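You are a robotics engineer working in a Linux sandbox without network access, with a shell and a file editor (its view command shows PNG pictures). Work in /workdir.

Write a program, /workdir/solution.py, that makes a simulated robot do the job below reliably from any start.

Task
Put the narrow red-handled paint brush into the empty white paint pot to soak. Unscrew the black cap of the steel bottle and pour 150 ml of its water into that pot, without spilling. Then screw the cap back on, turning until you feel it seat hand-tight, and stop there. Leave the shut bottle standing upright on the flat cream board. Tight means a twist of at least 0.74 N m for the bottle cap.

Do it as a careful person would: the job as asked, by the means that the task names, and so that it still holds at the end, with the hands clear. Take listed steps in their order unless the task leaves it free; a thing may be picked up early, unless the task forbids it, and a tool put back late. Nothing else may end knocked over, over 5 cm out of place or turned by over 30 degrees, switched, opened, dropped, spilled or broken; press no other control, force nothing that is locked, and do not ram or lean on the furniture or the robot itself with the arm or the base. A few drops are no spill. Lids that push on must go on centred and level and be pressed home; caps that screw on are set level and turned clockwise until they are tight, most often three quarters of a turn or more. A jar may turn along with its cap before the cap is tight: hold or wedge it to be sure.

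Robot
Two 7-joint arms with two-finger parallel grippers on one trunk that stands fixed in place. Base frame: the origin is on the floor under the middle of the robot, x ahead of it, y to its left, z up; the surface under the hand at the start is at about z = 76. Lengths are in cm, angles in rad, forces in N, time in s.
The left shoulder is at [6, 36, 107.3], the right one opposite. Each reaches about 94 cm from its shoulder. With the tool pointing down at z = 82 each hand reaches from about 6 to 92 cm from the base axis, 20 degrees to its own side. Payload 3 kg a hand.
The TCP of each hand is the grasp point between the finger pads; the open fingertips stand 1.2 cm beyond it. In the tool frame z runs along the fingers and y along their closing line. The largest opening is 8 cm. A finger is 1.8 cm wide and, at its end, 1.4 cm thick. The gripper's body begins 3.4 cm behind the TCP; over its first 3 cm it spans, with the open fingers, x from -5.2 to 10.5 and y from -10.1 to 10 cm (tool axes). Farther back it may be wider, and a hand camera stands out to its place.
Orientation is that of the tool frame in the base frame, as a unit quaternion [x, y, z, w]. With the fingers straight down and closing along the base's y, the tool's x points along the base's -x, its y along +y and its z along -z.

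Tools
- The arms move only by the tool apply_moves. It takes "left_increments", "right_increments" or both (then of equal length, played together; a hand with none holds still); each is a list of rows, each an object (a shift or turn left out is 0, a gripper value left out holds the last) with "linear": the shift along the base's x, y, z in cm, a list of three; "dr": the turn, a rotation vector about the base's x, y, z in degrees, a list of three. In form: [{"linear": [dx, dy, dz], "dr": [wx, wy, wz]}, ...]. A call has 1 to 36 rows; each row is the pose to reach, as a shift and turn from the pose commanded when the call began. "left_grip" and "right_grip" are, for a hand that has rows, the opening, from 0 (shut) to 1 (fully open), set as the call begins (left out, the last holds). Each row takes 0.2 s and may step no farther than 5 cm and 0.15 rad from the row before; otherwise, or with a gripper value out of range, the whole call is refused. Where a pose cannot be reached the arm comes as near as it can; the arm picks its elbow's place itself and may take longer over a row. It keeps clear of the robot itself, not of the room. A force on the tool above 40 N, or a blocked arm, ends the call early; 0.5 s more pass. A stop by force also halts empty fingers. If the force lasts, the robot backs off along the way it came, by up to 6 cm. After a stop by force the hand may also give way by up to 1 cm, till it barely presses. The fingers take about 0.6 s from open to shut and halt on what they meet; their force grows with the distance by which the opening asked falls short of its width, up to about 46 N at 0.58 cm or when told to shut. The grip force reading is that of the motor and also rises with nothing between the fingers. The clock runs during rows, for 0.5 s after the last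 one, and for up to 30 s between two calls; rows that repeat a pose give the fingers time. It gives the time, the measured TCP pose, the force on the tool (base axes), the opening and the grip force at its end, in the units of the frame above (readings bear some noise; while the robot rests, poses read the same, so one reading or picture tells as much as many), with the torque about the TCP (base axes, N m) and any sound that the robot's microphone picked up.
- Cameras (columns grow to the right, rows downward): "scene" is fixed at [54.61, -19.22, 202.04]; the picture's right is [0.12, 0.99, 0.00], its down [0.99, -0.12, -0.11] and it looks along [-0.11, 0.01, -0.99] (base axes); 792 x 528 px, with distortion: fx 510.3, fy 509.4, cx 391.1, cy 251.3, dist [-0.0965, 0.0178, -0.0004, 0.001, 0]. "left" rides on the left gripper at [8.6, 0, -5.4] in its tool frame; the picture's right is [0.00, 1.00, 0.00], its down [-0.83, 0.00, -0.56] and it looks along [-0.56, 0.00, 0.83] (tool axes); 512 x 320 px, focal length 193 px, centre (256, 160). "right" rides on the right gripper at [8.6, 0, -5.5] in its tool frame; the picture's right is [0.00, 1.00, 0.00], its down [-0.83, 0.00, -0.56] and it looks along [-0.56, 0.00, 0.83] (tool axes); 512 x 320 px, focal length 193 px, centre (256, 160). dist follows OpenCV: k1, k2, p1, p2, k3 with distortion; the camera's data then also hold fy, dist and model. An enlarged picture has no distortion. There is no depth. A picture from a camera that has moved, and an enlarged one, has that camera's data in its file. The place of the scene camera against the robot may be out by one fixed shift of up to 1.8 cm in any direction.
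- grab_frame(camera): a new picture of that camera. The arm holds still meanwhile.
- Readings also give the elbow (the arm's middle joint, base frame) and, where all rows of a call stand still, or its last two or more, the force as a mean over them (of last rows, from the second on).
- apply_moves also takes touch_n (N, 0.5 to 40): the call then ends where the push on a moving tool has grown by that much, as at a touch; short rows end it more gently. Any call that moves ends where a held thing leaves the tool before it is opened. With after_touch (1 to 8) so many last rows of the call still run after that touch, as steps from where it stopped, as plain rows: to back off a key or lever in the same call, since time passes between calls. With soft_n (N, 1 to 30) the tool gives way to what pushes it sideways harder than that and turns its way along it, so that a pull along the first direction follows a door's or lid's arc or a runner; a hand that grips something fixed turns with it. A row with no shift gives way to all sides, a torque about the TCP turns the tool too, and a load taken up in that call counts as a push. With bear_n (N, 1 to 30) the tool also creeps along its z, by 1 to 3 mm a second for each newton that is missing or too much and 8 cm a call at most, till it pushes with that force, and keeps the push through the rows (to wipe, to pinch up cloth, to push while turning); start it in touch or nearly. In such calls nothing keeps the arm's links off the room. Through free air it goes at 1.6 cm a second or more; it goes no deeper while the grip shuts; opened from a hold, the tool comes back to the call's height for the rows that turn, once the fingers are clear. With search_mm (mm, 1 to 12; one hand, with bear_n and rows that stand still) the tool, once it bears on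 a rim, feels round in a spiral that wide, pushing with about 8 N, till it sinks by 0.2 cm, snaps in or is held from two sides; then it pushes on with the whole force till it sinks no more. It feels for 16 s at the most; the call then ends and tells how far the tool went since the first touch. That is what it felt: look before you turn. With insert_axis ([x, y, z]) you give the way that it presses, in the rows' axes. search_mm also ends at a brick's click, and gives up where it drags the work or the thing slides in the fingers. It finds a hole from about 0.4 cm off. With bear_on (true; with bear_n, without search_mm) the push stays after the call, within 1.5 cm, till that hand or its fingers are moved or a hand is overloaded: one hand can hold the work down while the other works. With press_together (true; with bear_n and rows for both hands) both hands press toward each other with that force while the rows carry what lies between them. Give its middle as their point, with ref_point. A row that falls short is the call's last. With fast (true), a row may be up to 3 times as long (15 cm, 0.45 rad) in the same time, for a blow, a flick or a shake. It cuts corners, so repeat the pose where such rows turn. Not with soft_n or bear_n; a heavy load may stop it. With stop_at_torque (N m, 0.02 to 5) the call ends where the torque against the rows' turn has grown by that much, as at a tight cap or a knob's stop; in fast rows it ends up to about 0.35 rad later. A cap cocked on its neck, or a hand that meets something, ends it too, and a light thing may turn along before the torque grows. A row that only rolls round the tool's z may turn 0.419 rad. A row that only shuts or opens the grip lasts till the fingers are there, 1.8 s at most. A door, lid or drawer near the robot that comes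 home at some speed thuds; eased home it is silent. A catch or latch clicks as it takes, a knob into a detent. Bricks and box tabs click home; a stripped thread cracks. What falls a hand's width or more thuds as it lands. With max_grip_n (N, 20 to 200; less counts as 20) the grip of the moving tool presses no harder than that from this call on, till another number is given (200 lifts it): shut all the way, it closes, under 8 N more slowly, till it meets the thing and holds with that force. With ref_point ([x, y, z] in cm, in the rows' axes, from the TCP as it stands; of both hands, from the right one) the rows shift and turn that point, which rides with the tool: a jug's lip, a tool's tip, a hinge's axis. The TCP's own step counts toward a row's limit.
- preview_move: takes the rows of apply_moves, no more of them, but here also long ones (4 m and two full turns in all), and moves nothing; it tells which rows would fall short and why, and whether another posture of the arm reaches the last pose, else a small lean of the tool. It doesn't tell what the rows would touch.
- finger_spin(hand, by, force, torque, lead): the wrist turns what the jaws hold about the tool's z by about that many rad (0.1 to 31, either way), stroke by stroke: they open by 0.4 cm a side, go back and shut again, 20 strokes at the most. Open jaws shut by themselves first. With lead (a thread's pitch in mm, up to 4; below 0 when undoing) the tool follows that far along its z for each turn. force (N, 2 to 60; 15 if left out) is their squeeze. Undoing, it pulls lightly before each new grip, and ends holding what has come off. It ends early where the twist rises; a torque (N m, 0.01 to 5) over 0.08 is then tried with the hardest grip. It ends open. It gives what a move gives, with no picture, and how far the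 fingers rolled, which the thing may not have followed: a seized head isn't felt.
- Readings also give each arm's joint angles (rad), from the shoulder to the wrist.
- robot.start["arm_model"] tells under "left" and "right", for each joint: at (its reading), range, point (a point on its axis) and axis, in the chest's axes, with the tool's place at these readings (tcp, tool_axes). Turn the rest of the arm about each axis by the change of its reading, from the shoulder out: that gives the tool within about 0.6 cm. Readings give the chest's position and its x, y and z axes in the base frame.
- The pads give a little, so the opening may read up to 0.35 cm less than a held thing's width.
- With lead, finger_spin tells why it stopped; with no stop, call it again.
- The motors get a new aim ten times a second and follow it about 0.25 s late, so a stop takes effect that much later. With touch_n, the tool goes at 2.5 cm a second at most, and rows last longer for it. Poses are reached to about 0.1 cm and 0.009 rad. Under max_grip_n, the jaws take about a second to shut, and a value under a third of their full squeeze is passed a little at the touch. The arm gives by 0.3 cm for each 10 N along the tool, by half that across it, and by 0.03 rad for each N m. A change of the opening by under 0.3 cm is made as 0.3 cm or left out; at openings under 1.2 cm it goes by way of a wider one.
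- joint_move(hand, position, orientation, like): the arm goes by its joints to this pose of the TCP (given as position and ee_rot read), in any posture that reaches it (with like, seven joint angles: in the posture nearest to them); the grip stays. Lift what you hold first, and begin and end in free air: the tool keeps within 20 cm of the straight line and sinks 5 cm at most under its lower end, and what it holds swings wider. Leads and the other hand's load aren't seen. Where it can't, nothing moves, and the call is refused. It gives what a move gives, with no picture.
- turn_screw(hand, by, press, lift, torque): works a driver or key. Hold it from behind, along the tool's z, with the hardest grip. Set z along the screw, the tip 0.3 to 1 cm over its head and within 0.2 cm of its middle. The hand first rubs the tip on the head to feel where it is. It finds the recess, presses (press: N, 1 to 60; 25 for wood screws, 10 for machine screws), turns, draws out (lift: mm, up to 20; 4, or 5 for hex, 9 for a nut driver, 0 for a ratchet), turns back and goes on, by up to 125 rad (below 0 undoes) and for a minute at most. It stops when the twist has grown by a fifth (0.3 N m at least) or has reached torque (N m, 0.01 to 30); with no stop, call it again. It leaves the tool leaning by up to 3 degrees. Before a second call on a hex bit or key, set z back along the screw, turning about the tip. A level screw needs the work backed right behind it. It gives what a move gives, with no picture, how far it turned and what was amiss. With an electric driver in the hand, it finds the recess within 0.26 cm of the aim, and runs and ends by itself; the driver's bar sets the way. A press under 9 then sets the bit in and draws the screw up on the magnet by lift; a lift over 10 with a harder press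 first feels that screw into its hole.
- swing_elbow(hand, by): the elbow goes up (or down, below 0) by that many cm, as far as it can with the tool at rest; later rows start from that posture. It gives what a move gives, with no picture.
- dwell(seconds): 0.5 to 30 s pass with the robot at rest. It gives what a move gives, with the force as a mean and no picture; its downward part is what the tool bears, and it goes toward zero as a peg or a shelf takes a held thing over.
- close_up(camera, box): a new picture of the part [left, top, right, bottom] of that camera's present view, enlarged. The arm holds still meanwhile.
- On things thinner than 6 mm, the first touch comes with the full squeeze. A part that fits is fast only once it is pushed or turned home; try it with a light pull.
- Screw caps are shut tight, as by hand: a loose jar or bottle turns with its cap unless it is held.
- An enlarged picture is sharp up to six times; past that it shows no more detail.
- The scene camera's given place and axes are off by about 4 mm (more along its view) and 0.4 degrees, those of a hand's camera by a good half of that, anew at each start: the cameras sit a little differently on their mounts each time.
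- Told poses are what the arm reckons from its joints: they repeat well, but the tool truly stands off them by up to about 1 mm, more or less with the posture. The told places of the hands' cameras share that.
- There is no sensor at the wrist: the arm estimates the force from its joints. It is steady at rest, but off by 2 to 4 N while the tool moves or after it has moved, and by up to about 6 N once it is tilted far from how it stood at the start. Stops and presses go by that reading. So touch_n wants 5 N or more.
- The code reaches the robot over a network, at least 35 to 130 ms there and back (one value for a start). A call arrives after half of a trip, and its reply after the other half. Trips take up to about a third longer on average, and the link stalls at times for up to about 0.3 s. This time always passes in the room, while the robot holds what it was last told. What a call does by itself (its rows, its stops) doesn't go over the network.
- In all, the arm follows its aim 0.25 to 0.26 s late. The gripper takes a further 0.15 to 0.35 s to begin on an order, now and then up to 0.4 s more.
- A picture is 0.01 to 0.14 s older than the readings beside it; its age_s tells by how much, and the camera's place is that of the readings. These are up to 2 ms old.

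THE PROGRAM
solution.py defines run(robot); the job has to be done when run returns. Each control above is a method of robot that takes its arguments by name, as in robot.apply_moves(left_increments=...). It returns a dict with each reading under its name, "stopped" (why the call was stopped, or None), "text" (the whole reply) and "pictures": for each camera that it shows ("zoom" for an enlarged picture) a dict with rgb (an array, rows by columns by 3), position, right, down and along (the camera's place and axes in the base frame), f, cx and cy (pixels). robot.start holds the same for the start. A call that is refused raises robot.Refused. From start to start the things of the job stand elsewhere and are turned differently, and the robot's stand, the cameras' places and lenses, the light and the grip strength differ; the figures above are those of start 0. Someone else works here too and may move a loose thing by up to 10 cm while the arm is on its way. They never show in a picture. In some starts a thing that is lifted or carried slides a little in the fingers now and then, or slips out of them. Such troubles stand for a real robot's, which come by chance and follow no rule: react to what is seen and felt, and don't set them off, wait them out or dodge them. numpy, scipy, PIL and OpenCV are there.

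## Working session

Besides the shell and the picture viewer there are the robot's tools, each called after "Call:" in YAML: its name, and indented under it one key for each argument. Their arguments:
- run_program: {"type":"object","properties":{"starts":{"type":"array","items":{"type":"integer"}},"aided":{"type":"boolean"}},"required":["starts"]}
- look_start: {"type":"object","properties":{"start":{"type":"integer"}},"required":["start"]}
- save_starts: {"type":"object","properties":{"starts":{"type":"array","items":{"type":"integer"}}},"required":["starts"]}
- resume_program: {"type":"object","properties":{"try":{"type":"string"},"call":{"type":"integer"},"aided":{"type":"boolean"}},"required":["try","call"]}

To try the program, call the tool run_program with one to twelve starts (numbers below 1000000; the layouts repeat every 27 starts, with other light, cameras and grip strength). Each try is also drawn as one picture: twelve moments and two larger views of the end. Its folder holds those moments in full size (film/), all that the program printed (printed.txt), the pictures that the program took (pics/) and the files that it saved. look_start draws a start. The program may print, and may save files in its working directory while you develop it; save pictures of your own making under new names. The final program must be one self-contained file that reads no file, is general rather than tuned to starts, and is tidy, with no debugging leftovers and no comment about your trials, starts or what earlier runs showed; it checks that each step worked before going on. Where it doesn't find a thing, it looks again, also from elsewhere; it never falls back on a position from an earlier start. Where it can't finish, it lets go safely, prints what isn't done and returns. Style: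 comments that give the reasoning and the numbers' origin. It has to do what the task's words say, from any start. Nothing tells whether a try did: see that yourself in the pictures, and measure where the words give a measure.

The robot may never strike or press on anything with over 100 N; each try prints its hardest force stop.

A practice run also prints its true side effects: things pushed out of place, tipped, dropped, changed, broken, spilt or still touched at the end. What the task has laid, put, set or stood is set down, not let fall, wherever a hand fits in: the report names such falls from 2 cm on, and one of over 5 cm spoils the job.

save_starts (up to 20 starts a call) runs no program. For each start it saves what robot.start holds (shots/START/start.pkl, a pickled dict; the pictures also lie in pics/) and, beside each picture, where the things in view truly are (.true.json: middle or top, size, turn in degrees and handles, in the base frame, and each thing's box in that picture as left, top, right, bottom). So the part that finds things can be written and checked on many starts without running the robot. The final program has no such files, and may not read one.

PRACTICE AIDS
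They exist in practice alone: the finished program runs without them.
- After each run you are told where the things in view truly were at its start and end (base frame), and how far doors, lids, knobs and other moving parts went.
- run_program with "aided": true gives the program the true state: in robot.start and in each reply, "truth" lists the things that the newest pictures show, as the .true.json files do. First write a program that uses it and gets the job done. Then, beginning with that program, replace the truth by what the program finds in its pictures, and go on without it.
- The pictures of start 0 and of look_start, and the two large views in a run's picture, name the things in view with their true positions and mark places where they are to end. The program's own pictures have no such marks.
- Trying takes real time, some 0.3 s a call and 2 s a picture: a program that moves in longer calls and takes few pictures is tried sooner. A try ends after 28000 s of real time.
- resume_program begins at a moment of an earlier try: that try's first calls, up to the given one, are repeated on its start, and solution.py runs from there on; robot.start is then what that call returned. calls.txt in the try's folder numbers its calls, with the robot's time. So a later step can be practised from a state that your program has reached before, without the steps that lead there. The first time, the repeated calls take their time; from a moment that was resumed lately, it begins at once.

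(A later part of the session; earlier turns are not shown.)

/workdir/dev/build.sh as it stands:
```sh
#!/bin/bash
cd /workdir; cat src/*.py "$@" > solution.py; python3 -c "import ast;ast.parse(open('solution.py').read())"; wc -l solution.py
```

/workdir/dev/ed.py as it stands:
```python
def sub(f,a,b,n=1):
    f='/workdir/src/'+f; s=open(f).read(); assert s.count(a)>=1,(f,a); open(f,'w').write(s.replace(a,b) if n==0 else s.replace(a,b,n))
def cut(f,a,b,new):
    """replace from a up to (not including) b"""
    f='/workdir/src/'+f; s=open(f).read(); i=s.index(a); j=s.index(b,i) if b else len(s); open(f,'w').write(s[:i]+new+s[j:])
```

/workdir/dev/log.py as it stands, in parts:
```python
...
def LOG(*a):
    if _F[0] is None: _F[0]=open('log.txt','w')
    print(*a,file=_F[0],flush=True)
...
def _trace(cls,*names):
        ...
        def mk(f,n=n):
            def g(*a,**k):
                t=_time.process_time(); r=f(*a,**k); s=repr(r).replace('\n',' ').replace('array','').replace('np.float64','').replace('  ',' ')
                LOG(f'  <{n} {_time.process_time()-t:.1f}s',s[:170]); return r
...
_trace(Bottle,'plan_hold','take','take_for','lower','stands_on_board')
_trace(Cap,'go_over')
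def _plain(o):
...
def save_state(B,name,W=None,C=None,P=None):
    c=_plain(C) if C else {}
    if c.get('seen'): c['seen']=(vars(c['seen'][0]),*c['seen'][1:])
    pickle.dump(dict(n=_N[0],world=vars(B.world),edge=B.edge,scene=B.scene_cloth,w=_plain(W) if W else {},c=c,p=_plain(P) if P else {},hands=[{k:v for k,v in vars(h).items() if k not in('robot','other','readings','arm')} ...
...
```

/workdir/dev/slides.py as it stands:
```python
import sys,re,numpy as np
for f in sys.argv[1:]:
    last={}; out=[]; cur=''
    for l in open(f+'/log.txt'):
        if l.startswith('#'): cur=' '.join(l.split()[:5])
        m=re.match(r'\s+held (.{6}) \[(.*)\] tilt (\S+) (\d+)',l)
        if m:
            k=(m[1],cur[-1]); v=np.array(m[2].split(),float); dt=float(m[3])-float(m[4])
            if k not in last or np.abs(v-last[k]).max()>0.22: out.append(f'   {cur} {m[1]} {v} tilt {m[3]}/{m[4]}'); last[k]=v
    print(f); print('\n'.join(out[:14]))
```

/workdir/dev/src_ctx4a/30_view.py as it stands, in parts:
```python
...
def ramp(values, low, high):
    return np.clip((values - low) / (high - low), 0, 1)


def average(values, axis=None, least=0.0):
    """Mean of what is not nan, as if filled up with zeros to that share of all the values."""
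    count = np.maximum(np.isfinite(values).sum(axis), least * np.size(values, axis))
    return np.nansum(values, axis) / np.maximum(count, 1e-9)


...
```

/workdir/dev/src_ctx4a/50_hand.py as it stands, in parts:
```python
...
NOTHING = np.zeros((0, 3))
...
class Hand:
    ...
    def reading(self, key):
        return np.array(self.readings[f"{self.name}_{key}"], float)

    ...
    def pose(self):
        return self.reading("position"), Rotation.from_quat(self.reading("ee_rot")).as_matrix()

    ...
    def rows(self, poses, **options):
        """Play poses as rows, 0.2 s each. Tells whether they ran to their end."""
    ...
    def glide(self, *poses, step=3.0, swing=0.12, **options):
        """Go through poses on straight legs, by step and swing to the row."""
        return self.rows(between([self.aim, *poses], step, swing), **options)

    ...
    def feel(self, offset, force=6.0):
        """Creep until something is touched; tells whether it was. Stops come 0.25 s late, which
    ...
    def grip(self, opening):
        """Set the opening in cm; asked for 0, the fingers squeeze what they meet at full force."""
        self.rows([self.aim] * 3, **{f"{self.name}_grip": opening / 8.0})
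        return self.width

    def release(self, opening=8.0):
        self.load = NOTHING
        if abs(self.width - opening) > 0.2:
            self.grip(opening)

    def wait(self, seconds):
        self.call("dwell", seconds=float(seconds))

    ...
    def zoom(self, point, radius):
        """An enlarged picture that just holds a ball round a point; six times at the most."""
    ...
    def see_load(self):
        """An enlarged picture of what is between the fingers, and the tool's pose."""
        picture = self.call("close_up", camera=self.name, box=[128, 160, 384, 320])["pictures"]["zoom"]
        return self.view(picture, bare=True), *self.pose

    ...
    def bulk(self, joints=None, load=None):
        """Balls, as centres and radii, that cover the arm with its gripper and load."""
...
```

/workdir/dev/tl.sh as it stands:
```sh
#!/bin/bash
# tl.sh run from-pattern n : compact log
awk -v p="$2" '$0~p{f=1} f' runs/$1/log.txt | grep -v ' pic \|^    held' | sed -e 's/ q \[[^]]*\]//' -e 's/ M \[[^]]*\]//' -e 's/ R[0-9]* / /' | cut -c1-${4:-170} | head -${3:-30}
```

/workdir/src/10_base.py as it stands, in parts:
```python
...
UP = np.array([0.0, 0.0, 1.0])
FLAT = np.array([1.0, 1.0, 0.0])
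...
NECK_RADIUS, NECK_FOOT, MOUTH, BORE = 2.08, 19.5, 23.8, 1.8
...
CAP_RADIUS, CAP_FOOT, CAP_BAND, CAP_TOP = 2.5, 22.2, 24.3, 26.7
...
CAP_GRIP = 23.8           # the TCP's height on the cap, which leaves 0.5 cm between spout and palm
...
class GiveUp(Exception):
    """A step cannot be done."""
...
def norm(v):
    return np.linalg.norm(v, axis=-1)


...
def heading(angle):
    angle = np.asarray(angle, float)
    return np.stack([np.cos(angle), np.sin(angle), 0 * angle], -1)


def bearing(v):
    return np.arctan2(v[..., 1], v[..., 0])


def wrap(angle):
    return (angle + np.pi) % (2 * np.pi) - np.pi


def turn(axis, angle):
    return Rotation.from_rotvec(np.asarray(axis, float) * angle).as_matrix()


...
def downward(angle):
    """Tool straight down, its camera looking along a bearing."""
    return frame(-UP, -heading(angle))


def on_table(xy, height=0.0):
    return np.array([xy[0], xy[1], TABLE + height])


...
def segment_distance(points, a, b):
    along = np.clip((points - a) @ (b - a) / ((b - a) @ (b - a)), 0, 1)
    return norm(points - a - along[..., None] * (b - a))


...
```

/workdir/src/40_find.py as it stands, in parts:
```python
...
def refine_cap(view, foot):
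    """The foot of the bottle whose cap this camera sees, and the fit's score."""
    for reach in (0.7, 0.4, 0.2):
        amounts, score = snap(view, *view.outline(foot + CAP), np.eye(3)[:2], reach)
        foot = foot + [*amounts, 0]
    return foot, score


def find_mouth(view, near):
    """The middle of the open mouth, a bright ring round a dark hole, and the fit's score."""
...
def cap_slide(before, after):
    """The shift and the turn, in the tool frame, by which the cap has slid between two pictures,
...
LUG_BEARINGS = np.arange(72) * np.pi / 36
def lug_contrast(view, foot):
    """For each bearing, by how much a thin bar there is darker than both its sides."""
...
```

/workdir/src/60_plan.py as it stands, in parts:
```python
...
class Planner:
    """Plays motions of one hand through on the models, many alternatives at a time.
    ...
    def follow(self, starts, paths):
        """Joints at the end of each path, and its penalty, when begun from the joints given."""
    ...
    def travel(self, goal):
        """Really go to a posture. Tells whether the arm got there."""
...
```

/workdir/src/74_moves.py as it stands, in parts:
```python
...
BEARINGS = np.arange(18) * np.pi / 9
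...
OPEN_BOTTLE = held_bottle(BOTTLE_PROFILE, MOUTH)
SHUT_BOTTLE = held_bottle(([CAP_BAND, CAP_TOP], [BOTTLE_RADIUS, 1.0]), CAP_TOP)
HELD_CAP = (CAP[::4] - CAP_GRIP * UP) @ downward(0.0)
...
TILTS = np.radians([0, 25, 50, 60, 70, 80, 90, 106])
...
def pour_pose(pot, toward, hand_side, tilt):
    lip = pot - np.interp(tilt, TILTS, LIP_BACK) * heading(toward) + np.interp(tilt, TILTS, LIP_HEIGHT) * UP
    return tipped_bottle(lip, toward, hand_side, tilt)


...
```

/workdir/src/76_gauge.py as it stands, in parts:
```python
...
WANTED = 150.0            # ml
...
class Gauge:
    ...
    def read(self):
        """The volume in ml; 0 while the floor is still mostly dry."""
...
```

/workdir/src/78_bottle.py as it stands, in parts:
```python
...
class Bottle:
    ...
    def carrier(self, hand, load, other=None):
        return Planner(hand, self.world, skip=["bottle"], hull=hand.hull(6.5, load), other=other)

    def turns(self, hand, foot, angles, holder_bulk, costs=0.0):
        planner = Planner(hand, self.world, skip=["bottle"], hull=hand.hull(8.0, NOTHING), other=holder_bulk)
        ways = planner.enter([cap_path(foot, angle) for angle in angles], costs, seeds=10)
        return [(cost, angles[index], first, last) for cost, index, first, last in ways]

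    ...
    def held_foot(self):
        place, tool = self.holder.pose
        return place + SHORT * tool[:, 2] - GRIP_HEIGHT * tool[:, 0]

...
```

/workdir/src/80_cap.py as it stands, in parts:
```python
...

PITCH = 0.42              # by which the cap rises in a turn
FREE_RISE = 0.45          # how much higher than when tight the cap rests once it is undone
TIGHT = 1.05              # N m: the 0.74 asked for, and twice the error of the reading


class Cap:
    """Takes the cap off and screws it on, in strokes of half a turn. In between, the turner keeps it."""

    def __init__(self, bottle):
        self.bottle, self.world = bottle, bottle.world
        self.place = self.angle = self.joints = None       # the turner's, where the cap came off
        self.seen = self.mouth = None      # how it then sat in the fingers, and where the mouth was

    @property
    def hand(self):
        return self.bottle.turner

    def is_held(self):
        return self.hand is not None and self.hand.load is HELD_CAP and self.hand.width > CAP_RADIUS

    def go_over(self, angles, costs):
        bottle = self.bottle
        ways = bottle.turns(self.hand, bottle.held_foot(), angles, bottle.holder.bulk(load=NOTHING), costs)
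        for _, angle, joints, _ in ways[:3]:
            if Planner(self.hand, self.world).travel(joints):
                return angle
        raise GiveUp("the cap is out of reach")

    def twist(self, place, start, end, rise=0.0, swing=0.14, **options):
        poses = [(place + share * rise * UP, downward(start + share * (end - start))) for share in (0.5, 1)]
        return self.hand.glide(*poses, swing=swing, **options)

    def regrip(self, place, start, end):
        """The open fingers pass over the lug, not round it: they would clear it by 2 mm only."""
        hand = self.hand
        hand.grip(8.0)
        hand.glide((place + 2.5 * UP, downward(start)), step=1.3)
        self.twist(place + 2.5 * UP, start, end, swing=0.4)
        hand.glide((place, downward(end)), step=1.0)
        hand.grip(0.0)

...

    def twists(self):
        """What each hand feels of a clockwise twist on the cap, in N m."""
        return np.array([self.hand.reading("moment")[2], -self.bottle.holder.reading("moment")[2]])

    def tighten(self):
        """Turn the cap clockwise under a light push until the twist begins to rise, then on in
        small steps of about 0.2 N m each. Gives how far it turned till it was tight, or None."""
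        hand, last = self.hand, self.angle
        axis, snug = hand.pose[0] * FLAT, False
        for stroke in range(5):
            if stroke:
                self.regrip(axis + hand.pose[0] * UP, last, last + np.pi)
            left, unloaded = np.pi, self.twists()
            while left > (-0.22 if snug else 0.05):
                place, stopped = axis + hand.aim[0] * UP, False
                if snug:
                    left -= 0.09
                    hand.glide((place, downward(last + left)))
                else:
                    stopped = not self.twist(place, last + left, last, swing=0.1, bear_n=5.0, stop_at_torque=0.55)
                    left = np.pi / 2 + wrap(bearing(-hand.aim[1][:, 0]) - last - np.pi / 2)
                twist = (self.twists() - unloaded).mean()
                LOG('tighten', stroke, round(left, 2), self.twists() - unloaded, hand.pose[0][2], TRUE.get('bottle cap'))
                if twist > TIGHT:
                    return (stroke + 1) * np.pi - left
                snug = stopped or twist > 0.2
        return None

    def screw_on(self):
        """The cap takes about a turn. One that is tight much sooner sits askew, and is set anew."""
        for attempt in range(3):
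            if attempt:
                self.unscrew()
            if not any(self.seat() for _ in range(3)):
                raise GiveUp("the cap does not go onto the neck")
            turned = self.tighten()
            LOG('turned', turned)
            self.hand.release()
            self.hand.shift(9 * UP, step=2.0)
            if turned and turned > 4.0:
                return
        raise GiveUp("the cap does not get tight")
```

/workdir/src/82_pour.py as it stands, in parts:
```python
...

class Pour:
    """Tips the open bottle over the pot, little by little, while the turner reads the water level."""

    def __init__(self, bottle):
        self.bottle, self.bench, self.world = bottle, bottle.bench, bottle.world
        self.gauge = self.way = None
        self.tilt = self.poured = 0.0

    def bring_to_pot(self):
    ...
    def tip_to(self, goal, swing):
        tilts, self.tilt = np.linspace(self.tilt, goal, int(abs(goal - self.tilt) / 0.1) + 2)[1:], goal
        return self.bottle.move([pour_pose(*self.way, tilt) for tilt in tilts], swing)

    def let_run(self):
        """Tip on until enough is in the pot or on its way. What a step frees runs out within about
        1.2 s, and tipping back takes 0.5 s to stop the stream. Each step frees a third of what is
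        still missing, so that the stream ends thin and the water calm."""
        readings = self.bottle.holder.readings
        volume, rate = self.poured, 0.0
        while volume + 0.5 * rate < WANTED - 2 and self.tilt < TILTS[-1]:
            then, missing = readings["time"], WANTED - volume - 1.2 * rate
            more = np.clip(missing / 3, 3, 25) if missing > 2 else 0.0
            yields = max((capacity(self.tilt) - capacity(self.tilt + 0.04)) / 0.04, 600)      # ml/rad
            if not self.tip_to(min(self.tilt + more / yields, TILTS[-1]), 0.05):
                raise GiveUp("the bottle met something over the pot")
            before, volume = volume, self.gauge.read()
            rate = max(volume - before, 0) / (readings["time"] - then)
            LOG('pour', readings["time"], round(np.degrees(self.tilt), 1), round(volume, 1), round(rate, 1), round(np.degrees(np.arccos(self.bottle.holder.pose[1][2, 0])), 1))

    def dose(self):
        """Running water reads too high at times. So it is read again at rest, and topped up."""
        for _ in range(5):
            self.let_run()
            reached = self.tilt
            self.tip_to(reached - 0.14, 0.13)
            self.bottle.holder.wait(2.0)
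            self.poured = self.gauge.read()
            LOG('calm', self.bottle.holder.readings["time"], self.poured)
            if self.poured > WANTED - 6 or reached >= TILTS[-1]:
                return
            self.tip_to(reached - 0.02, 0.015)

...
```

Call:
run_program:
  starts: [4,17,18,19,20,21,22,23]
  aided: true

```text
start 4: the program ran to its end; ended at 397 s after 302 calls; force stops 0; side effects: none; picture: runs/028_start4/film.png
truly, at the start (base frame, cm): narrow paint brush middle [82.2, -1.6, 76.7], turned 161.0 degrees; paint pot middle [87.4, -25.3, 82.0], turned 18.0 degrees; steel bottle middle [69.2, -30.5, 87.9], turned 38.0 degrees; sample board middle [79.2, -62.8, 76.6], turned -35.0 degrees; bottle cap middle [69.7, -30.1, 100.5], turned 38.0 degrees
truly, at the end (base frame, cm): narrow paint brush middle [88.6, -27.2, 84.6], turned 122.0 degrees; paint pot middle [87.4, -25.3, 82.0], turned 18.0 degrees; steel bottle middle [79.5, -61.7, 89.1], turned -35.0 degrees; sample board middle [79.2, -62.8, 76.6], turned -35.0 degrees; bottle cap middle [78.9, -61.4, 101.8], turned 152.0 degrees
DONE 158

start 17: the program ran to its end; ended at 289 s after 210 calls; force stops 0; side effects: flask is still touched; flask/cap is still touched; picture: runs/028_start17/film.png
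truly, at the start (base frame, cm): narrow paint brush middle [31.1, 4.4, 76.7], turned -75.0 degrees; paint pot middle [57.7, 21.2, 82.0], turned -104.0 degrees; steel bottle middle [49.8, -12.7, 87.9], turned -136.0 degrees; sample board middle [43.0, -41.0, 76.6], turned 49.0 degrees; bottle cap middle [49.3, -13.2, 100.5], turned -136.0 degrees; tin lid middle [54.0, 53.0, 88.8], turned -75.0 degrees; lid middle [71.0, 54.0, 84.8], turned -80.0 degrees; wide paint brush middle [80.9, 26.5, 76.7], turned -86.0 degrees; navy paint tin middle [54.0, 53.0, 82.2], turned -75.0 degrees
truly, at the end (base frame, cm): narrow paint brush middle [58.6, 23.1, 84.6], turned -117.0 degrees; paint pot middle [57.7, 21.2, 82.0], turned -104.0 degrees; steel bottle middle [49.9, -13.3, 87.9], turned -128.0 degrees; sample board middle [43.0, -41.0, 76.6], turned 49.0 degrees; bottle cap middle [51.2, -12.1, 108.8], turned 44.0 degrees; carrier bag middle [82.7, -23.2, 77.1]
truly, parts that move: pole grip slides from 0 (shut) to 360 (open) mm: -0 at the start, -0 to -0 on the way, -0 at the end; pole locking collar turns from 0 (shut) to 90 (open) degrees: 0 at the start, 0 to 0 on the way, 0 at the end
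GIVEUP the cap does not go onto the neck

start 18: the program ran to its end; ended at 308 s after 249 calls; force stops 0; side effects: none; picture: runs/028_start18/film.png
truly, at the start (base frame, cm): narrow paint brush middle [49.2, 27.7, 76.7], turned -104.0 degrees; paint pot middle [50.0, 5.2, 82.0], turned 172.0 degrees; steel bottle middle [64.2, -16.9, 87.9], turned -59.0 degrees; sample board middle [56.4, -46.5, 76.6], turned 127.0 degrees; bottle cap middle [64.5, -17.4, 100.5], turned -59.0 degrees
truly, at the end (base frame, cm): narrow paint brush middle [52.1, 6.1, 84.6], turned -150.0 degrees; paint pot middle [50.0, 5.2, 82.0], turned 172.0 degrees; steel bottle middle [56.4, -46.6, 89.1], turned -92.0 degrees; sample board middle [56.4, -46.5, 76.6], turned 127.0 degrees; bottle cap middle [56.3, -46.0, 101.8], turned 98.0 degrees
DONE 159

start 19: the program ran to its end; ended at 360 s after 294 calls; force stops 0; side effects: none; picture: runs/028_start19/film.png
truly, at the start (base frame, cm): narrow paint brush middle [38.8, 11.4, 76.7], turned 165.0 degrees; paint pot middle [48.0, 35.7, 82.0], turned 73.0 degrees; steel bottle middle [65.5, 5.6, 87.9], turned -139.0 degrees; sample board middle [39.6, -8.0, 76.6], turned -105.0 degrees; bottle cap middle [65.0, 5.2, 100.5], turned -139.0 degrees; tin lid middle [59.0, 58.0, 88.8], turned -75.0 degrees
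truly, at the end (base frame, cm): narrow paint brush middle [49.1, 37.5, 84.6], turned -120.0 degrees; paint pot middle [48.0, 35.7, 82.0], turned 73.0 degrees; steel bottle middle [39.7, -7.8, 89.1], turned -169.0 degrees; sample board middle [39.6, -8.0, 76.6], turned -105.0 degrees; bottle cap middle [40.3, -7.6, 101.8], turned 20.0 degrees
truly, parts that move: pole grip slides from 0 (shut) to 360 (open) mm: -0 at the start, -0 to -0 on the way, -0 at the end
DONE 155

start 20: the program ran to its end; ended at 268 s after 221 calls; force stops 0; side effects: none; picture: runs/028_start20/film.png
truly, at the start (base frame, cm): narrow paint brush middle [38.7, 17.5, 76.7], turned -135.0 degrees; paint pot middle [63.3, 9.4, 82.0], turned -80.0 degrees; steel bottle middle [35.8, 0.8, 87.9], turned -121.0 degrees; sample board middle [43.1, -39.9, 76.6], turned -178.0 degrees; bottle cap middle [35.5, 0.2, 100.5], turned -121.0 degrees; tin lid middle [59.0, 48.0, 88.8], turned -75.0 degrees; navy paint tin middle [59.0, 48.0, 82.2], turned -75.0 degrees; lid middle [76.0, 49.0, 84.8], turned -80.0 degrees
truly, at the end (base frame, cm): narrow paint brush middle [65.2, 10.5, 84.6], turned -148.0 degrees; paint pot middle [63.3, 9.4, 82.0], turned -81.0 degrees; steel bottle middle [42.6, -40.3, 89.1], turned -114.0 degrees; sample board middle [43.1, -39.9, 76.6], turned -178.0 degrees; bottle cap middle [42.9, -39.7, 101.8], turned 66.0 degrees
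truly, parts that move: pole grip slides from 0 (shut) to 360 (open) mm: -0 at the start, -0 to -0 on the way, -0 at the end
DONE 151

start 21: the program ran to its end; ended at 342 s after 264 calls; force stops 0; side effects: none; picture: runs/028_start21/film.png
truly, at the start (base frame, cm): narrow paint brush middle [37.4, 35.6, 76.7], turned -178.0 degrees; paint pot middle [63.8, 28.6, 82.0], turned -32.0 degrees; steel bottle middle [37.2, 16.1, 87.9], turned 169.0 degrees; sample board middle [47.3, -19.8, 76.6], turned 105.0 degrees; bottle cap middle [36.6, 16.2, 100.5], turned 169.0 degrees; tin lid middle [54.0, 53.0, 88.8], turned -75.0 degrees; navy paint tin middle [54.0, 53.0, 82.2], turned -75.0 degrees; lid middle [71.0, 54.0, 84.8], turned -80.0 degrees
truly, at the end (base frame, cm): narrow paint brush middle [64.9, 30.3, 84.6], turned -122.0 degrees; paint pot middle [63.7, 28.5, 82.0], turned -32.0 degrees; steel bottle middle [46.8, -20.2, 89.1], turned 169.0 degrees; sample board middle [47.3, -19.8, 76.6], turned 105.0 degrees; bottle cap middle [47.5, -20.3, 101.8], turned -7.0 degrees
truly, parts that move: pole grip slides from 0 (shut) to 360 (open) mm: -0 at the start, -0 to -0 on the way, -0 at the end; pole locking collar turns from 0 (shut) to 90 (open) degrees: 0 at the start, 0 to 0 on the way, 0 at the end
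DONE 158

start 22: the program ran to its end; ended at 323 s after 262 calls; force stops 0; side effects: none; picture: runs/028_start22/film.png
truly, at the start (base frame, cm): narrow paint brush middle [32.7, -9.1, 76.7], turned 85.0 degrees; paint pot middle [67.1, -10.4, 82.0], turned 21.0 degrees; steel bottle middle [43.0, 10.2, 87.9], turned -53.0 degrees; sample board middle [42.6, -43.3, 76.6], turned 108.0 degrees; bottle cap middle [43.4, 9.7, 100.5], turned -53.0 degrees
truly, at the end (base frame, cm): narrow paint brush middle [69.0, -9.4, 84.6], turned -149.0 degrees; paint pot middle [67.1, -10.4, 82.0], turned 21.0 degrees; steel bottle middle [43.5, -42.9, 89.1], turned -159.0 degrees; sample board middle [42.6, -43.3, 76.6], turned 108.0 degrees; bottle cap middle [44.0, -42.6, 101.8], turned 30.0 degrees
DONE 149

start 23: the program ran to its end; ended at 322 s after 249 calls; force stops 0; side effects: none; picture: runs/028_start23/film.png
truly, at the start (base frame, cm): narrow paint brush middle [51.1, 28.6, 76.7], turned -142.0 degrees; paint pot middle [36.8, 9.7, 82.0], turned 11.0 degrees; steel bottle middle [59.9, -5.9, 87.9], turned 20.0 degrees; sample board middle [36.6, -19.3, 76.6], turned 160.0 degrees; bottle cap middle [60.5, -5.7, 100.5], turned 20.0 degrees; tin lid middle [59.0, 48.0, 88.8], turned -75.0 degrees; lid middle [76.0, 49.0, 84.8], turned -80.0 degrees; navy paint tin middle [59.0, 48.0, 82.2], turned -75.0 degrees
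truly, at the end (base frame, cm): narrow paint brush middle [37.9, 11.6, 84.7], turned -119.0 degrees; paint pot middle [36.8, 9.7, 82.0], turned 11.0 degrees; steel bottle middle [36.6, -19.5, 89.1], turned 92.0 degrees; sample board middle [36.6, -19.3, 76.6], turned 160.0 degrees; bottle cap middle [36.6, -20.2, 101.8], turned -95.0 degrees
truly, parts that move: pole grip slides from 0 (shut) to 360 (open) mm: -0 at the start, -0 to -0 on the way, -0 at the end; pole locking collar turns from 0 (shut) to 90 (open) degrees: 0 at the start, 0 to 0 on the way, 0 at the end
DONE 145
```

```bash
cd /workdir; python3 dev/slides.py runs/028_start17 | cut -c1-100; grep -B2 '^slide\|^cap se\|^mouth' runs/028_start17/log.txt | grep -v ' pic \|^--\|STATE' | sed -e 's/ q \[[^]]*\]//' -e 's/ M \[[^]]*\]//' -e 's/ R[0-9]* / /' | cut -c1-250 | head -24; for s in 4 17 18 19 20 21 22 23; do echo "== $s"; grep '^pour\|^calm\|^final' runs/028_start$s/log.txt | awk '{if($1=="pour") printf "%s:%d ",$3,$4; else printf "[%s %d] ",$1,$NF}' | sed 's/\([0-9.]*:0 \)*\([0-9.]*:0 \)/\2/'; echo; done
```

```text
runs/028_start17
   #15 apply t26.2 R55 r  brush [ 7.84 -0.    3.38] tilt 0/17
   #72 apply t131.0 R319 l le cap [-0.91 -0.2  -0.73] tilt 0/0
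   #78 apply t138.7 R343 r bottle [ 2.96  0.05 -0.01] tilt 0/0
   #182 apply t202.4 R789 r bottle [ 2.88 -0.39 -0.07] tilt 0/0
   #184 apply t204.8 R797 r bottle [ 2.94  0.06 -0.15] tilt 1/0
    held le cap [-0.91 -0.2  -0.73] tilt 0 0
mouth [ 49.84 -13.15  99.9 ] 0.8125 [ 49.87 -12.68  99.77]
    held le cap [-0.93 -0.14 -0.71] tilt 0 0
mouth [ 50.06 -13.37  99.91] 0.7708333333333334 [ 50.03 -12.68  99.75]
slide [ 0.19  0.   -0.19] [ 0.   -0.78  0.  ] 0.5519973623481463 [ 0.22 -0.22  0.  ]
#192 apply t216.4 l [50.2, -12.81, 101.43] F [0.4, -0.9, 0.6] w 5.0 {'touch_n': 6.0} !! stopped in row 4 (left hand): the force on the tool changed by as much as was asked; the commanded pose now lies on the row's line, as far along as the tool got
    held le cap [-0.91 -0.17 -0.68] tilt 1 1
cap seat [-0.05 -0.06  1.37]
#193 apply t233.6 l [50.28, -12.2, 101.37] F [-0.8, -2.2, 5.4] w 5.0 {'bear_n': 6.0, 'search_mm': 5.0} !! the left tool went since the first touch: [0.02, 0.62, -0.01]
    held le cap [-0.91 -0.18 -0.74] tilt 1 1
cap search [0.03 0.55 1.31]
    held le cap [-0.91 -0.19 -0.67] tilt 0 0
mouth [ 49.89 -13.06  99.9 ] 0.7916666666666666 [ 49.97 -12.67  99.72]
slide [-0.06  0.   -0.  ] [ 0.   -1.15  0.  ] 0.7228384729421204 [ 0.05  0.1  -0.  ]
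#200 apply t243.1 l [49.98, -12.67, 101.38] F [1.5, -1.4, -0.1] w 5.0 {'touch_n': 6.0} !! stopped in row 5 (left hand): the force on the tool changed by as much as was asked; the commanded pose now lies on the row's line, as far along as the tool got
    held le cap [-0.87 -0.21 -0.74] tilt 1 1
cap seat [ 0.03 -0.02  1.13]
#201 apply t260.2 l [50.3, -12.19, 101.41] F [0.9, -4.0, 4.8] w 5.0 {'bear_n': 6.0, 'search_mm': 5.0} !! the left tool went since the first touch: [0.3, 0.54, 0.06]
    held le cap [-0.88 -0.17 -0.71] tilt 2 2
cap search [0.35 0.46 1.16]
    held le cap [-0.95 -0.13 -0.74] tilt 0 0
mouth [ 49.95 -13.06  99.93] 0.8125 [ 49.99 -12.58  99.74]
slide [ 0.17  0.   -0.13] [0.   0.14 0.  ] 0.535484940027357 [0.11 0.1  0.  ]
#208 apply t269.8 l [50.14, -12.42, 101.39] F [1.2, -1.1, 0.4] w 5.0 {'touch_n': 6.0} !! stopped in row 4 (left hand): the force on the tool changed by as much as was asked; the commanded pose now lies on the row's line, as far along as the tool got
== 4
87.4:0 88.3:10 89.4:6 90.5:37 91.8:64 93.1:103 93.7:110 94.6:122 95.0:131 95.3:138 95.6:147 [calm 157] [final 157] 
== 17
88.3:0 89.4:22 90.5:47 91.8:56 93.7:78 95.0:113 95.0:118 95.8:133 95.8:142 95.8:150 [calm 156] [final 155] 
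== 18
87.4:0 88.3:15 89.4:46 90.4:47 91.7:66 93.3:95 93.9:118 94.2:133 94.2:137 94.5:147 [calm 159] [final 159] 
== 19
87.4:0 88.3:9 89.4:30 90.5:36 91.9:45 93.9:82 94.5:110 94.5:123 94.9:126 95.5:139 95.5:145 [calm 154] [final 153] 
== 20
89.4:0 90.5:43 91.3:66 92.4:63 94.8:84 96.0:125 [calm 139] 95.2:144 [calm 150] [final 150] 
== 21
87.4:0 88.3:5 89.4:3 90.5:32 91.9:53 93.8:77 95.1:102 95.4:130 95.4:134 95.8:144 [calm 158] [final 156] 
== 22
87.4:0 88.3:13 89.4:35 90.5:37 91.9:54 93.9:84 94.7:112 95.0:129 95.0:147 [calm 149] [final 148] 
== 23
88.3:0 89.4:15 90.5:49 91.6:72 92.7:88 94.0:117 94.0:140 [calm 145] [final 144] 
```

```bash
cd /workdir; grep '^cap \[' runs/028_start*/log.txt | sed -e 's/array//g' -e 's/np.float64//g' -e "s/{'name.*'centre'://" -e "s/, 'size.*//" -e "s/, 'yaw.*//" | cut -c10-230;  dev/tl.sh 028_start17 '^cap \\[' 40 150 | tail -n +2 | sed 's/!!.*stopped/STOP/' | head -24
```

```text
start17/log.txt:cap [ 49.86 -12.72  76.  ] (([ 49.98, -12.6 ,  76.  ]), ([ 49.89, -12.79,  76.  ])) ((0.8222222222222222), (0.7444444444444445)) 59.99999999999999 1.0424248377482095  [49.9, -12.7, 87.9]
start18/log.txt:cap [ 64.34 -16.73  76.01] (([ 64.16, -16.85,  76.01]), ([ 64.56, -16.84,  76.01])) ((0.7777777777777778), (0.7333333333333333)) 305.0 2.6875168482462564  [64.2, -16.8, 87.9]
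start19/log.txt:cap [66.6   5.47 76.  ] (([66.05,  5.83, 76.  ]), ([66.37,  5.68, 76.  ])) ((0.8), (0.6888888888888889)) 219.99999999999997 1.8855555852254229  [66.2, 5.7, 87.9]
start20/log.txt:cap [35.74  0.61 76.02] (([35.63,  0.7 , 76.02]), ([35.64,  0.7 , 76.02])) ((0.8), (0.8777777777777778)) 239.99999999999997 2.5563484827677407  [35.7, 0.7, 87.9]
start21/log.txt:cap [37.03 16.03 75.99] (([37.11, 16.05, 75.99]), ([37.02, 15.9 , 75.99])) ((0.7333333333333333), (0.7444444444444445)) 170.0 2.5034176508585615  [37.1, 16.0, 87.9]
start22/log.txt:cap [42.95 10.24 75.98] (([43.04, 10.01, 75.98]), ([43.04,  9.97, 75.98])) ((0.8111111111111111), (0.7777777777777778)) 310.0 2.347851753234863  [43.0, 10.1, 87.9]
start23/log.txt:cap [60.01 -6.01 75.93] (([60.11, -5.82, 75.93]), ([60.16, -6.13, 75.93])) ((0.8), (0.8111111111111111)) 20.0 2.7552714347839355  [60.0, -6.0, 87.9]
start4/log.txt:cap [68.97 -8.13 76.07] (([68.61, -7.83, 76.07]), ([68.63, -8.18, 76.07])) ((0.8111111111111111), (0.9111111111111111)) 40.0 1.4399232864379878  [68.7, -8.0, 87.9]
#47 joint t77.9 l [49.95, -12.49, 107.33] F [0.6, 0.0, -0.6] w 8.0 
#48 joint t79.7 l [50.02, -12.42, 106.91] F [2.0, -0.2, 0.3] w 8.0 
#49 joint t81.4 l [49.97, -12.46, 107.37] F [1.1, -0.3, -1.5] w 8.0 
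#50 joint t83.2 l [49.87, -12.72, 108.79] F [0.8, -0.2, -0.4] w 8.0 
  <go_over 0.2s (4.1887902047863905)
#51 apply t84.6 l [49.9, -12.67, 102.8] F [1.2, -0.5, 0.6] w 8.0 
#52 apply t86.8 l [49.9, -12.73, 99.83] F [0.5, -0.5, 0.7] w 8.0 {'touch_n': 8.0}
#53 apply t88.4 l [49.88, -12.72, 99.83] F [0.2, -0.3, 0.7] w 5.0 {'left_grip': 0.0}
#54 apply t91.0 l [49.84, -12.73, 99.85] F [-2.4, -1.2, 0.2] w 5.0 
#55 apply t95.6 l [49.89, -12.79, 100.04] F [0.3, -4.2, -0.4] w 5.0 
#56 apply t97.3 l [49.91, -12.7, 100.03] F [0.9, -1.4, 0.3] w 8.0 {'left_grip': 1.0}
#57 apply t98.3 l [49.89, -12.69, 102.54] F [1.8, -0.3, 0.1] w 8.0 
#58 apply t100.5 l [49.92, -12.73, 102.56] F [0.6, -0.2, -1.0] w 8.0 
#59 apply t101.7 l [49.91, -12.68, 100.0] F [0.7, -0.9, -0.6] w 8.0 
#60 apply t103.3 l [49.94, -12.69, 100.01] F [1.4, -1.6, -0.6] w 5.0 {'left_grip': 0.0}
#61 apply t105.8 l [49.86, -12.69, 100.05] F [1.3, -0.8, -0.5] w 5.0 
#62 apply t110.4 l [49.81, -12.87, 100.27] F [0.4, -7.3, -2.0] w 5.0 
#63 apply t112.7 l [49.76, -13.01, 100.25] F [1.4, -1.2, -1.0] w 8.0 {'left_grip': 1.0}
#64 apply t113.7 l [49.87, -12.61, 102.78] F [1.9, -1.2, -1.6] w 8.0 
#65 apply t115.9 l [49.94, -12.7, 102.75] F [0.8, -1.3, 0.4] w 8.0 
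#66 apply t117.0 l [49.88, -12.69, 100.22] F [1.5, -1.0, 0.4] w 8.0 
#67 apply t119.1 l [49.95, -12.71, 100.2] F [2.9, -2.1, 0.4] w 5.0 {'left_grip': 0.0}
#68 apply t121.7 l [49.87, -12.68, 100.21] F [1.8, -0.1, -0.2] w 5.0 
#69 apply t126.4 l [49.82, -12.86, 100.31] F [-0.1, -6.3, -1.2] w 5.0 
```

```bash
cd /workdir; python3 - <<'E'
exec(open('/workdir/dev/ed.py').read())
cut('80_cap.py','PITCH = 0.42','    def twists(self):','''PITCH = 0.42              # by which the cap rises in a turn
FREE_RISE = 0.45          # how much higher than when tight the cap rests once it is undone
TIGHT = 1.05              # N m: the 0.74 asked for, and twice the error of the reading


class Cap:
    """Takes the cap off and screws it on, in strokes of half a turn. In between, the turner keeps it.

    Turned about a point off its axis, the cap drags the bottle round by twice that error. So the
    axis is found anew for each stroke."""

    def __init__(self, bottle):
        self.bottle, self.world = bottle, bottle.world
        self.angle = None                  # the turner's bearing at the clockwise end of its strokes
        self.joints = None                 # its posture at that bearing, over the bottle
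        self.seen = None                   # how the cap sat in the fingers as it came off

    @property
    def hand(self):
        return self.bottle.turner

    def is_held(self):
        return self.hand is not None and self.hand.load is HELD_CAP and self.hand.width > CAP_RADIUS

    def go_over(self, angles, costs):
        bottle = self.bottle
        ways = bottle.turns(self.hand, bottle.held_foot(), angles, bottle.holder.bulk(load=NOTHING), costs)
        for _, angle, joints, _ in ways[:3]:
            if Planner(self.hand, self.world).travel(joints):
                return angle
        raise GiveUp("the cap is out of reach")

    def twist(self, place, start, end, rise=0.0, swing=0.14, **options):
        poses = [(place + share * rise * UP, downward(start + share * (end - start))) for share in (0.5, 1)]
        return self.hand.glide(*poses, swing=swing, **options)

    def sight(self, start, end):
        """Two pictures from over the bottle with half a turn of the hand between them. In the mean
        of what they show, the errors of the camera and of the wrist's told place cancel."""
        hand, top = self.hand, self.bottle.held_foot() + CAP_BAND * UP
        first = hand.zoom(top, 5.5)
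        self.twist(hand.aim[0], start, end, swing=0.4)
        return first, hand.zoom(top, 5.5)

    def see_cap(self, start, end, rise=0.0):
        """The place at which to grip the cap, and the lug's bearing."""
        views, foot = self.sight(start, end), self.bottle.held_foot() + rise * UP
        feet, scores = zip(*[refine_cap(view, foot) for view in views])
        contrast = sum(np.maximum(lug_contrast(view, seen), 0) for view, seen in zip(views, feet))
        LOG('cap', np.mean(feet, 0) - foot, feet[1] - feet[0], np.array(scores), round(np.degrees(LUG_BEARINGS[contrast.argmax()])), round(contrast.max(), 1), TRUE.get('steel bottle') and np.mean(feet, 0)[:2] - TRUE['steel bottle']['centre'][:2])
        foot = np.mean(feet, 0) if min(scores) > 0.4 else foot
        return on_table(foot, CAP_GRIP + rise), LUG_BEARINGS[contrast.argmax()]

    def see_mouth(self):
        """The place at which the undone cap belongs."""
        near = self.bottle.held_foot() + MOUTH * UP
        places, scores = zip(*[find_mouth(view, near) for view in self.sight(self.angle, self.angle + np.pi)])
        LOG('mouth', np.mean(places, 0) - near, places[1] - places[0], np.array(scores))
        return on_table(np.average(places, 0, ramp(np.array(scores), 0.5, 0.65) + 1e-3), CAP_GRIP + FREE_RISE)

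    def close_on(self, place, angle):
        hand, tool = self.hand, downward(angle)
        hand.glide((place + 3 * UP, tool), step=2.0)
        if hand.glide((place, tool), step=0.5, touch_n=8.0) and abs(hand.grip(0.0) - 2 * CAP_RADIUS) < 0.25:
            return True
        self.let_go()
        return False

    def let_go(self):
        self.hand.release()
        self.hand.glide((on_table(self.hand.aim[0], CAP_GRIP + 9), self.hand.aim[1]), step=2.0)

    def take(self, rise):
        """Grip the cap for a first stroke. The fingers close square to the camera's bearing, and
        must miss the lug."""
        self.hand.release()
        angle = self.go_over(BEARINGS, 0.4 * np.abs(wrap(BEARINGS)))
        place, lug = self.see_cap(angle, angle + np.pi, rise)
        for _ in range(3):
            off = np.tile([0, -0.35, 0.35, -0.7, 0.7], 2)
            self.angle = self.go_over(lug + off + np.repeat([0, np.pi], 5), np.abs(off))
            self.joints = self.hand.joints
            if self.close_on(place, self.angle):
                return
            lug = self.angle + np.pi / 2
        raise GiveUp("cannot grip the cap")

    def regrip(self, start, end, rise):
        """The open fingers pass over the lug, not round it: they would clear it by 2 mm only."""
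        self.let_go()
        return self.close_on(self.see_cap(start, end, rise)[0], end)

    def lift_off(self):
        """A cap that is still on its thread holds against a light pull."""
        hand = self.hand
        self.seen = hand.see_load()
        if hand.feel(1.5 * UP, 8.0):
            return False
        hand.load = HELD_CAP
        hand.shift(6.5 * UP, step=1.0)
        return self.is_held()

    def unscrew(self):
        """The thread is a good turn long."""
        for stroke in range(8):
            rise = min(stroke * PITCH / 2, FREE_RISE)
            if not (stroke and self.regrip(self.angle + np.pi, self.angle, rise)):
                self.take(rise)
            place, angle = self.hand.aim[0], self.angle
            self.twist(place, angle, angle + 0.4, swing=0.05)
            self.twist(place, angle + 0.4, angle + np.pi, rise=min(PITCH / 2, FREE_RISE - rise))
            if stroke >= 2 and self.lift_off():
                self.bottle.holder.load = OPEN_BOTTLE
                return
        raise GiveUp("the cap does not come off")

    def seat(self, miss):
        """Set the cap on the neck, where it has about 1 mm of play, and grip it there on its axis.
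        How it lies in the fingers along their length is least sure, so that is where it is aimed
        off by miss in a further attempt."""
        hand, level = self.hand, downward(self.angle + np.pi)
        if not self.is_held() or not Planner(hand, self.world).travel(self.joints):
            raise GiveUp("the cap cannot be brought back to the bottle")
        hand.glide((hand.aim[0], downward(self.angle)))
        mouth = self.see_mouth()
        shift, spin, match = cap_slide(self.seen, hand.see_load())
        LOG('slide', shift, np.degrees(Rotation.from_matrix(spin).as_rotvec()), match)
        shift, tool = shift + [miss, 0, 0], level @ spin.T
        place = mouth - tool @ shift
        hand.glide((place + 2 * UP, tool), step=1.5)
        hand.feel(-2.4 * UP)
        LOG('cap seat', hand.pose[0] - place)
        if hand.pose[0][2] > place[2] + 0.5:               # on the mouth's rim it is 1.1 cm too high
            hand.rows([hand.aim] * 3, bear_n=6.0, search_mm=5.0)
            LOG('cap search', hand.pose[0] - place)
        if hand.pose[0][2] > place[2] + 0.5:
            hand.shift(7 * UP, step=1.0)
            return False
        hand.load, self.bottle.holder.load = NOTHING, SHUT_BOTTLE
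        if norm(hand.pose[0] - mouth) > 0.15:
            hand.grip(7.0)
            hand.glide((mouth, level), step=0.5)
            hand.grip(0.0)
        return True

''')
cut('80_cap.py','    def tighten(self):',None,'''    def tighten(self):
        """Turn the cap clockwise under a light push until the twist begins to rise, then on in
        small steps of about 0.2 N m each. Gives how far it turned till it was tight, or None."""
        hand, last, snug = self.hand, self.angle, False
        for stroke in range(5):
            if stroke and not self.regrip(last, last + np.pi, max(FREE_RISE - stroke * PITCH / 2, 0)):
                return None
            axis, left, unloaded = hand.aim[0] * FLAT, np.pi, self.twists()
            while left > (-0.22 if snug else 0.05):
                place, stopped = axis + hand.aim[0] * UP, False
                if snug:
                    left -= 0.09
                    hand.glide((place, downward(last + left)))
                else:
                    stopped = not self.twist(place, last + left, last, swing=0.1, bear_n=5.0, stop_at_torque=0.55)
                    left = np.pi / 2 + wrap(bearing(-hand.aim[1][:, 0]) - last - np.pi / 2)
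                twist = (self.twists() - unloaded).mean()
                LOG('tighten', stroke, round(left, 2), self.twists() - unloaded, hand.pose[0][2], hand.reading('ft_force'))
                if twist > TIGHT:
                    return (stroke + 1) * np.pi - left
                snug = stopped or twist > 0.2
        return None

    def screw_on(self):
        """The cap takes about a turn. One that is tight much sooner sits askew, and is set anew."""
        for attempt in range(3):
            if attempt:
                self.unscrew()
            if not any(self.seat(miss) for miss in (0.0, 0.5, -0.5, 0.0)):
                raise GiveUp("the cap does not go onto the neck")
            turned = self.tighten()
            LOG('turned', turned)
            self.let_go()
            if turned and turned > 4.0:
                return
        raise GiveUp("the cap does not get tight")


''')
sub('82_pour.py','''        1.2 s, and tipping back takes 0.5 s to stop the stream. Each step frees a third of what is
        still missing, so that the stream ends thin and the water calm."""''','''        1.2 s. Tipping back takes 0.5 s to stop the stream, and the neck then still drains. Each
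        step frees a third of what is missing, so that the stream ends thin and the water calm."""''')
sub('82_pour.py','while volume + 0.5 * rate < WANTED - 2 and','while volume + 0.5 * rate < WANTED - DRAINS and')
sub('82_pour.py','self.poured > WANTED - 6 or','self.poured >= WANTED - DRAINS or')
sub('82_pour.py','class Pour:','''DRAINS = 6.0              # ml that are in the neck and in the air while the water runs


class Pour:''')
E
cat > dev/t4.py <<'E'
def dump(W,Q):
    H,w=W.holder,W.world; pot=w.foot('pot'); P=W.carrier(H,OPEN_BOTTLE); _,toward,side=Q.way
    opts=[pot+d*heading(a)+z*UP for d in (19,24) for a in BEARINGS for z in (0,6)]
    paths=[[(H.aim[0]+14*UP,H.aim[1]),(pour_pose(o,toward,side,0)[0]*FLAT+(H.aim[0][2]+14)*UP,H.aim[1])]+[pour_pose(o,toward,side,t) for t in TILTS[1:]] for o in opts]
    for p in paths: p.append((p[-1][0]+6*UP,pour_pose(pot,toward,side,np.radians(122))[1]))
    _,c=P.follow(H.joints,paths); c+=[3*(segment_distance(pot,o,o+14*heading(toward))<13) for o in opts]; k=c.argmin(); LOG('dump',c[k],opts[k])
    a=H.aim; H.glide(*paths[k],step=3,swing=0.14); H.wait(3); H.glide(*paths[k][-2::-1],a,step=3,swing=0.14)
_O={}
def _keep(cls,key):
    f=cls.__init__
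    def g(self,*a): f(self,*a); _O[key]=self
    cls.__init__=g
_keep(Bench,'B');_keep(Bottle,'W');_keep(Cap,'C');_keep(Pour,'P')
def _after(cls,n,name):
    f=getattr(cls,n)
    def g(self,*a):
        r=f(self,*a); save_state(_O['B'],name,_O['W'],_O['C'],_O['P']); return r
    setattr(cls,n,g)
for a in((BrushWork,'run','brush'),(Bottle,'hold','hold'),(Cap,'unscrew','open'),(Pour,'run','poured'),(Cap,'screw_on','shut')): _after(*a)
_run=run
def run(robot):
    """MODE: D dry, W wet"""
    if MODE=='D': Pour.dose=lambda P:P.tip_to(TILTS[3],0.1)
    try: _run(robot)
    except Exception as e:
        import traceback; LOG(traceback.format_exc()); print('EXC',repr(e))
MODE='D'
E
python3 - <<'E'
s=open('/workdir/dev/log.py').read()
s=s.replace("_trace(Cap,'go_over')","_trace(Cap,'go_over','lift_off')\n_gi=GiveUp.__init__\nGiveUp.__init__=lambda s,*a:(LOG('GIVEUP',*a),_gi(s,*a))[1]")
open('/workdir/dev/log.py','w').write(s)
E
dev/build.sh dev/log.py dev/t4.py
```

```text
2220 solution.py
```

Call:
run_program:
  starts: [17,24,25,26]
  aided: true

```text
start 17: the program ran to its end; ended at 260 s after 174 calls; force stops 0; side effects: none; picture: runs/029_start17/film.png
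truly, at the start (base frame, cm): narrow paint brush middle [31.1, 4.4, 76.7], turned -75.0 degrees; paint pot middle [57.7, 21.2, 82.0], turned -104.0 degrees; steel bottle middle [49.8, -12.7, 87.9], turned -136.0 degrees; sample board middle [43.0, -41.0, 76.6], turned 49.0 degrees; bottle cap middle [49.3, -13.2, 100.5], turned -136.0 degrees; tin lid middle [54.0, 53.0, 88.8], turned -75.0 degrees; lid middle [71.0, 54.0, 84.8], turned -80.0 degrees; wide paint brush middle [80.9, 26.5, 76.7], turned -86.0 degrees; navy paint tin middle [54.0, 53.0, 82.2], turned -75.0 degrees
truly, at the end (base frame, cm): narrow paint brush middle [58.5, 23.2, 84.6], turned -116.0 degrees; paint pot middle [57.7, 21.2, 82.0], turned -104.0 degrees; steel bottle middle [43.6, -40.6, 89.1], turned -81.0 degrees; sample board middle [43.0, -41.0, 76.6], turned 49.0 degrees; bottle cap middle [43.5, -39.9, 101.8], turned 96.0 degrees
truly, parts that move: pole grip slides from 0 (shut) to 360 (open) mm: -0 at the start, -0 to -0 on the way, -0 at the end; pole locking collar turns from 0 (shut) to 90 (open) degrees: 0 at the start, 0 to 0 on the way, 0 at the end
Done, with 0 ml in the pot.

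start 24: the program ran to its end; ended at 178 s after 100 calls; force stops 0; side effects: none; picture: runs/029_start24/film.png
truly, at the start (base frame, cm): narrow paint brush middle [30.9, 30.2, 76.7], turned 137.0 degrees; paint pot middle [58.8, 38.5, 82.0], turned -47.0 degrees; steel bottle middle [28.2, 9.8, 87.9], turned 77.0 degrees; sample board middle [52.0, -27.1, 76.6], turned -51.0 degrees; bottle cap middle [28.3, 10.4, 100.5], turned 77.0 degrees; tin lid middle [59.0, 58.0, 88.8], turned -75.0 degrees
truly, at the end (base frame, cm): narrow paint brush middle [59.9, 40.4, 84.6], turned -117.0 degrees; paint pot middle [58.8, 38.5, 82.0], turned -47.0 degrees; steel bottle middle [28.2, 9.8, 87.9], turned 77.0 degrees; sample board middle [52.0, -27.1, 76.6], turned -51.0 degrees; bottle cap middle [28.3, 10.4, 100.5], turned 77.0 degrees
truly, parts that move: pole grip slides from 0 (shut) to 360 (open) mm: -0 at the start, -0 to -0 on the way, -0 at the end; pole locking collar turns from 0 (shut) to 90 (open) degrees: 0 at the start, 0 to 0 on the way, 0 at the end
Stopped, since cannot take hold of the bottle. Not done: the water is not all poured; the cap is not known to be tight; the bottle is not on the board.

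start 25: the program ran to its end; ended at 184 s after 130 calls; force stops 0; side effects: none; picture: runs/029_start25/film.png
truly, at the start (base frame, cm): narrow paint brush middle [36.7, 27.1, 76.7], turned -109.0 degrees; paint pot middle [55.0, 22.1, 82.0], turned 176.0 degrees; steel bottle middle [64.8, -8.8, 87.9], turned -154.0 degrees; sample board middle [40.6, -19.2, 76.6], turned 37.0 degrees; bottle cap middle [64.2, -9.1, 100.5], turned -154.0 degrees; tin lid middle [54.0, 53.0, 88.8], turned -75.0 degrees; carrier bag middle [82.7, -23.2, 77.1]
truly, at the end (base frame, cm): narrow paint brush middle [56.1, 24.0, 84.6], turned -119.0 degrees; paint pot middle [55.0, 22.1, 82.0], turned 176.0 degrees; steel bottle middle [64.8, -8.8, 87.9], turned -154.0 degrees; sample board middle [40.6, -19.2, 76.6], turned 37.0 degrees
truly, parts that move: pole grip slides from 0 (shut) to 360 (open) mm: -0 at the start, -0 to -0 on the way, -0 at the end
Stopped, since cannot take hold of the bottle. Not done: the water is not all poured; the cap is not known to be tight; the bottle is not on the board.

start 26: the program ran to its end; ended at 313 s after 213 calls; force stops 0; side effects: none; picture: runs/029_start26/film.png
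truly, at the start (base frame, cm): narrow paint brush middle [24.9, 23.6, 76.7], turned -91.0 degrees; paint pot middle [42.5, 28.6, 82.0], turned 126.0 degrees; steel bottle middle [51.1, -8.6, 87.9], turned -88.0 degrees; sample board middle [34.1, -40.3, 76.6], turned 87.0 degrees; bottle cap middle [51.1, -9.2, 100.5], turned -88.0 degrees; tin lid middle [54.0, 53.0, 88.8], turned -75.0 degrees; lid middle [71.0, 54.0, 84.8], turned -80.0 degrees; navy paint tin middle [54.0, 53.0, 82.2], turned -75.0 degrees
truly, at the end (base frame, cm): narrow paint brush middle [42.4, 30.8, 84.6], turned -92.0 degrees; paint pot middle [42.5, 28.6, 82.0], turned 126.0 degrees; steel bottle middle [33.6, -40.5, 89.1], turned -61.0 degrees; sample board middle [34.1, -40.3, 76.6], turned 87.0 degrees; bottle cap middle [33.4, -39.9, 101.8], turned 112.0 degrees
truly, parts that move: pole grip slides from 0 (shut) to 360 (open) mm: -0 at the start, -0 to -0 on the way, -0 at the end
Done, with 0 ml in the pot.
```

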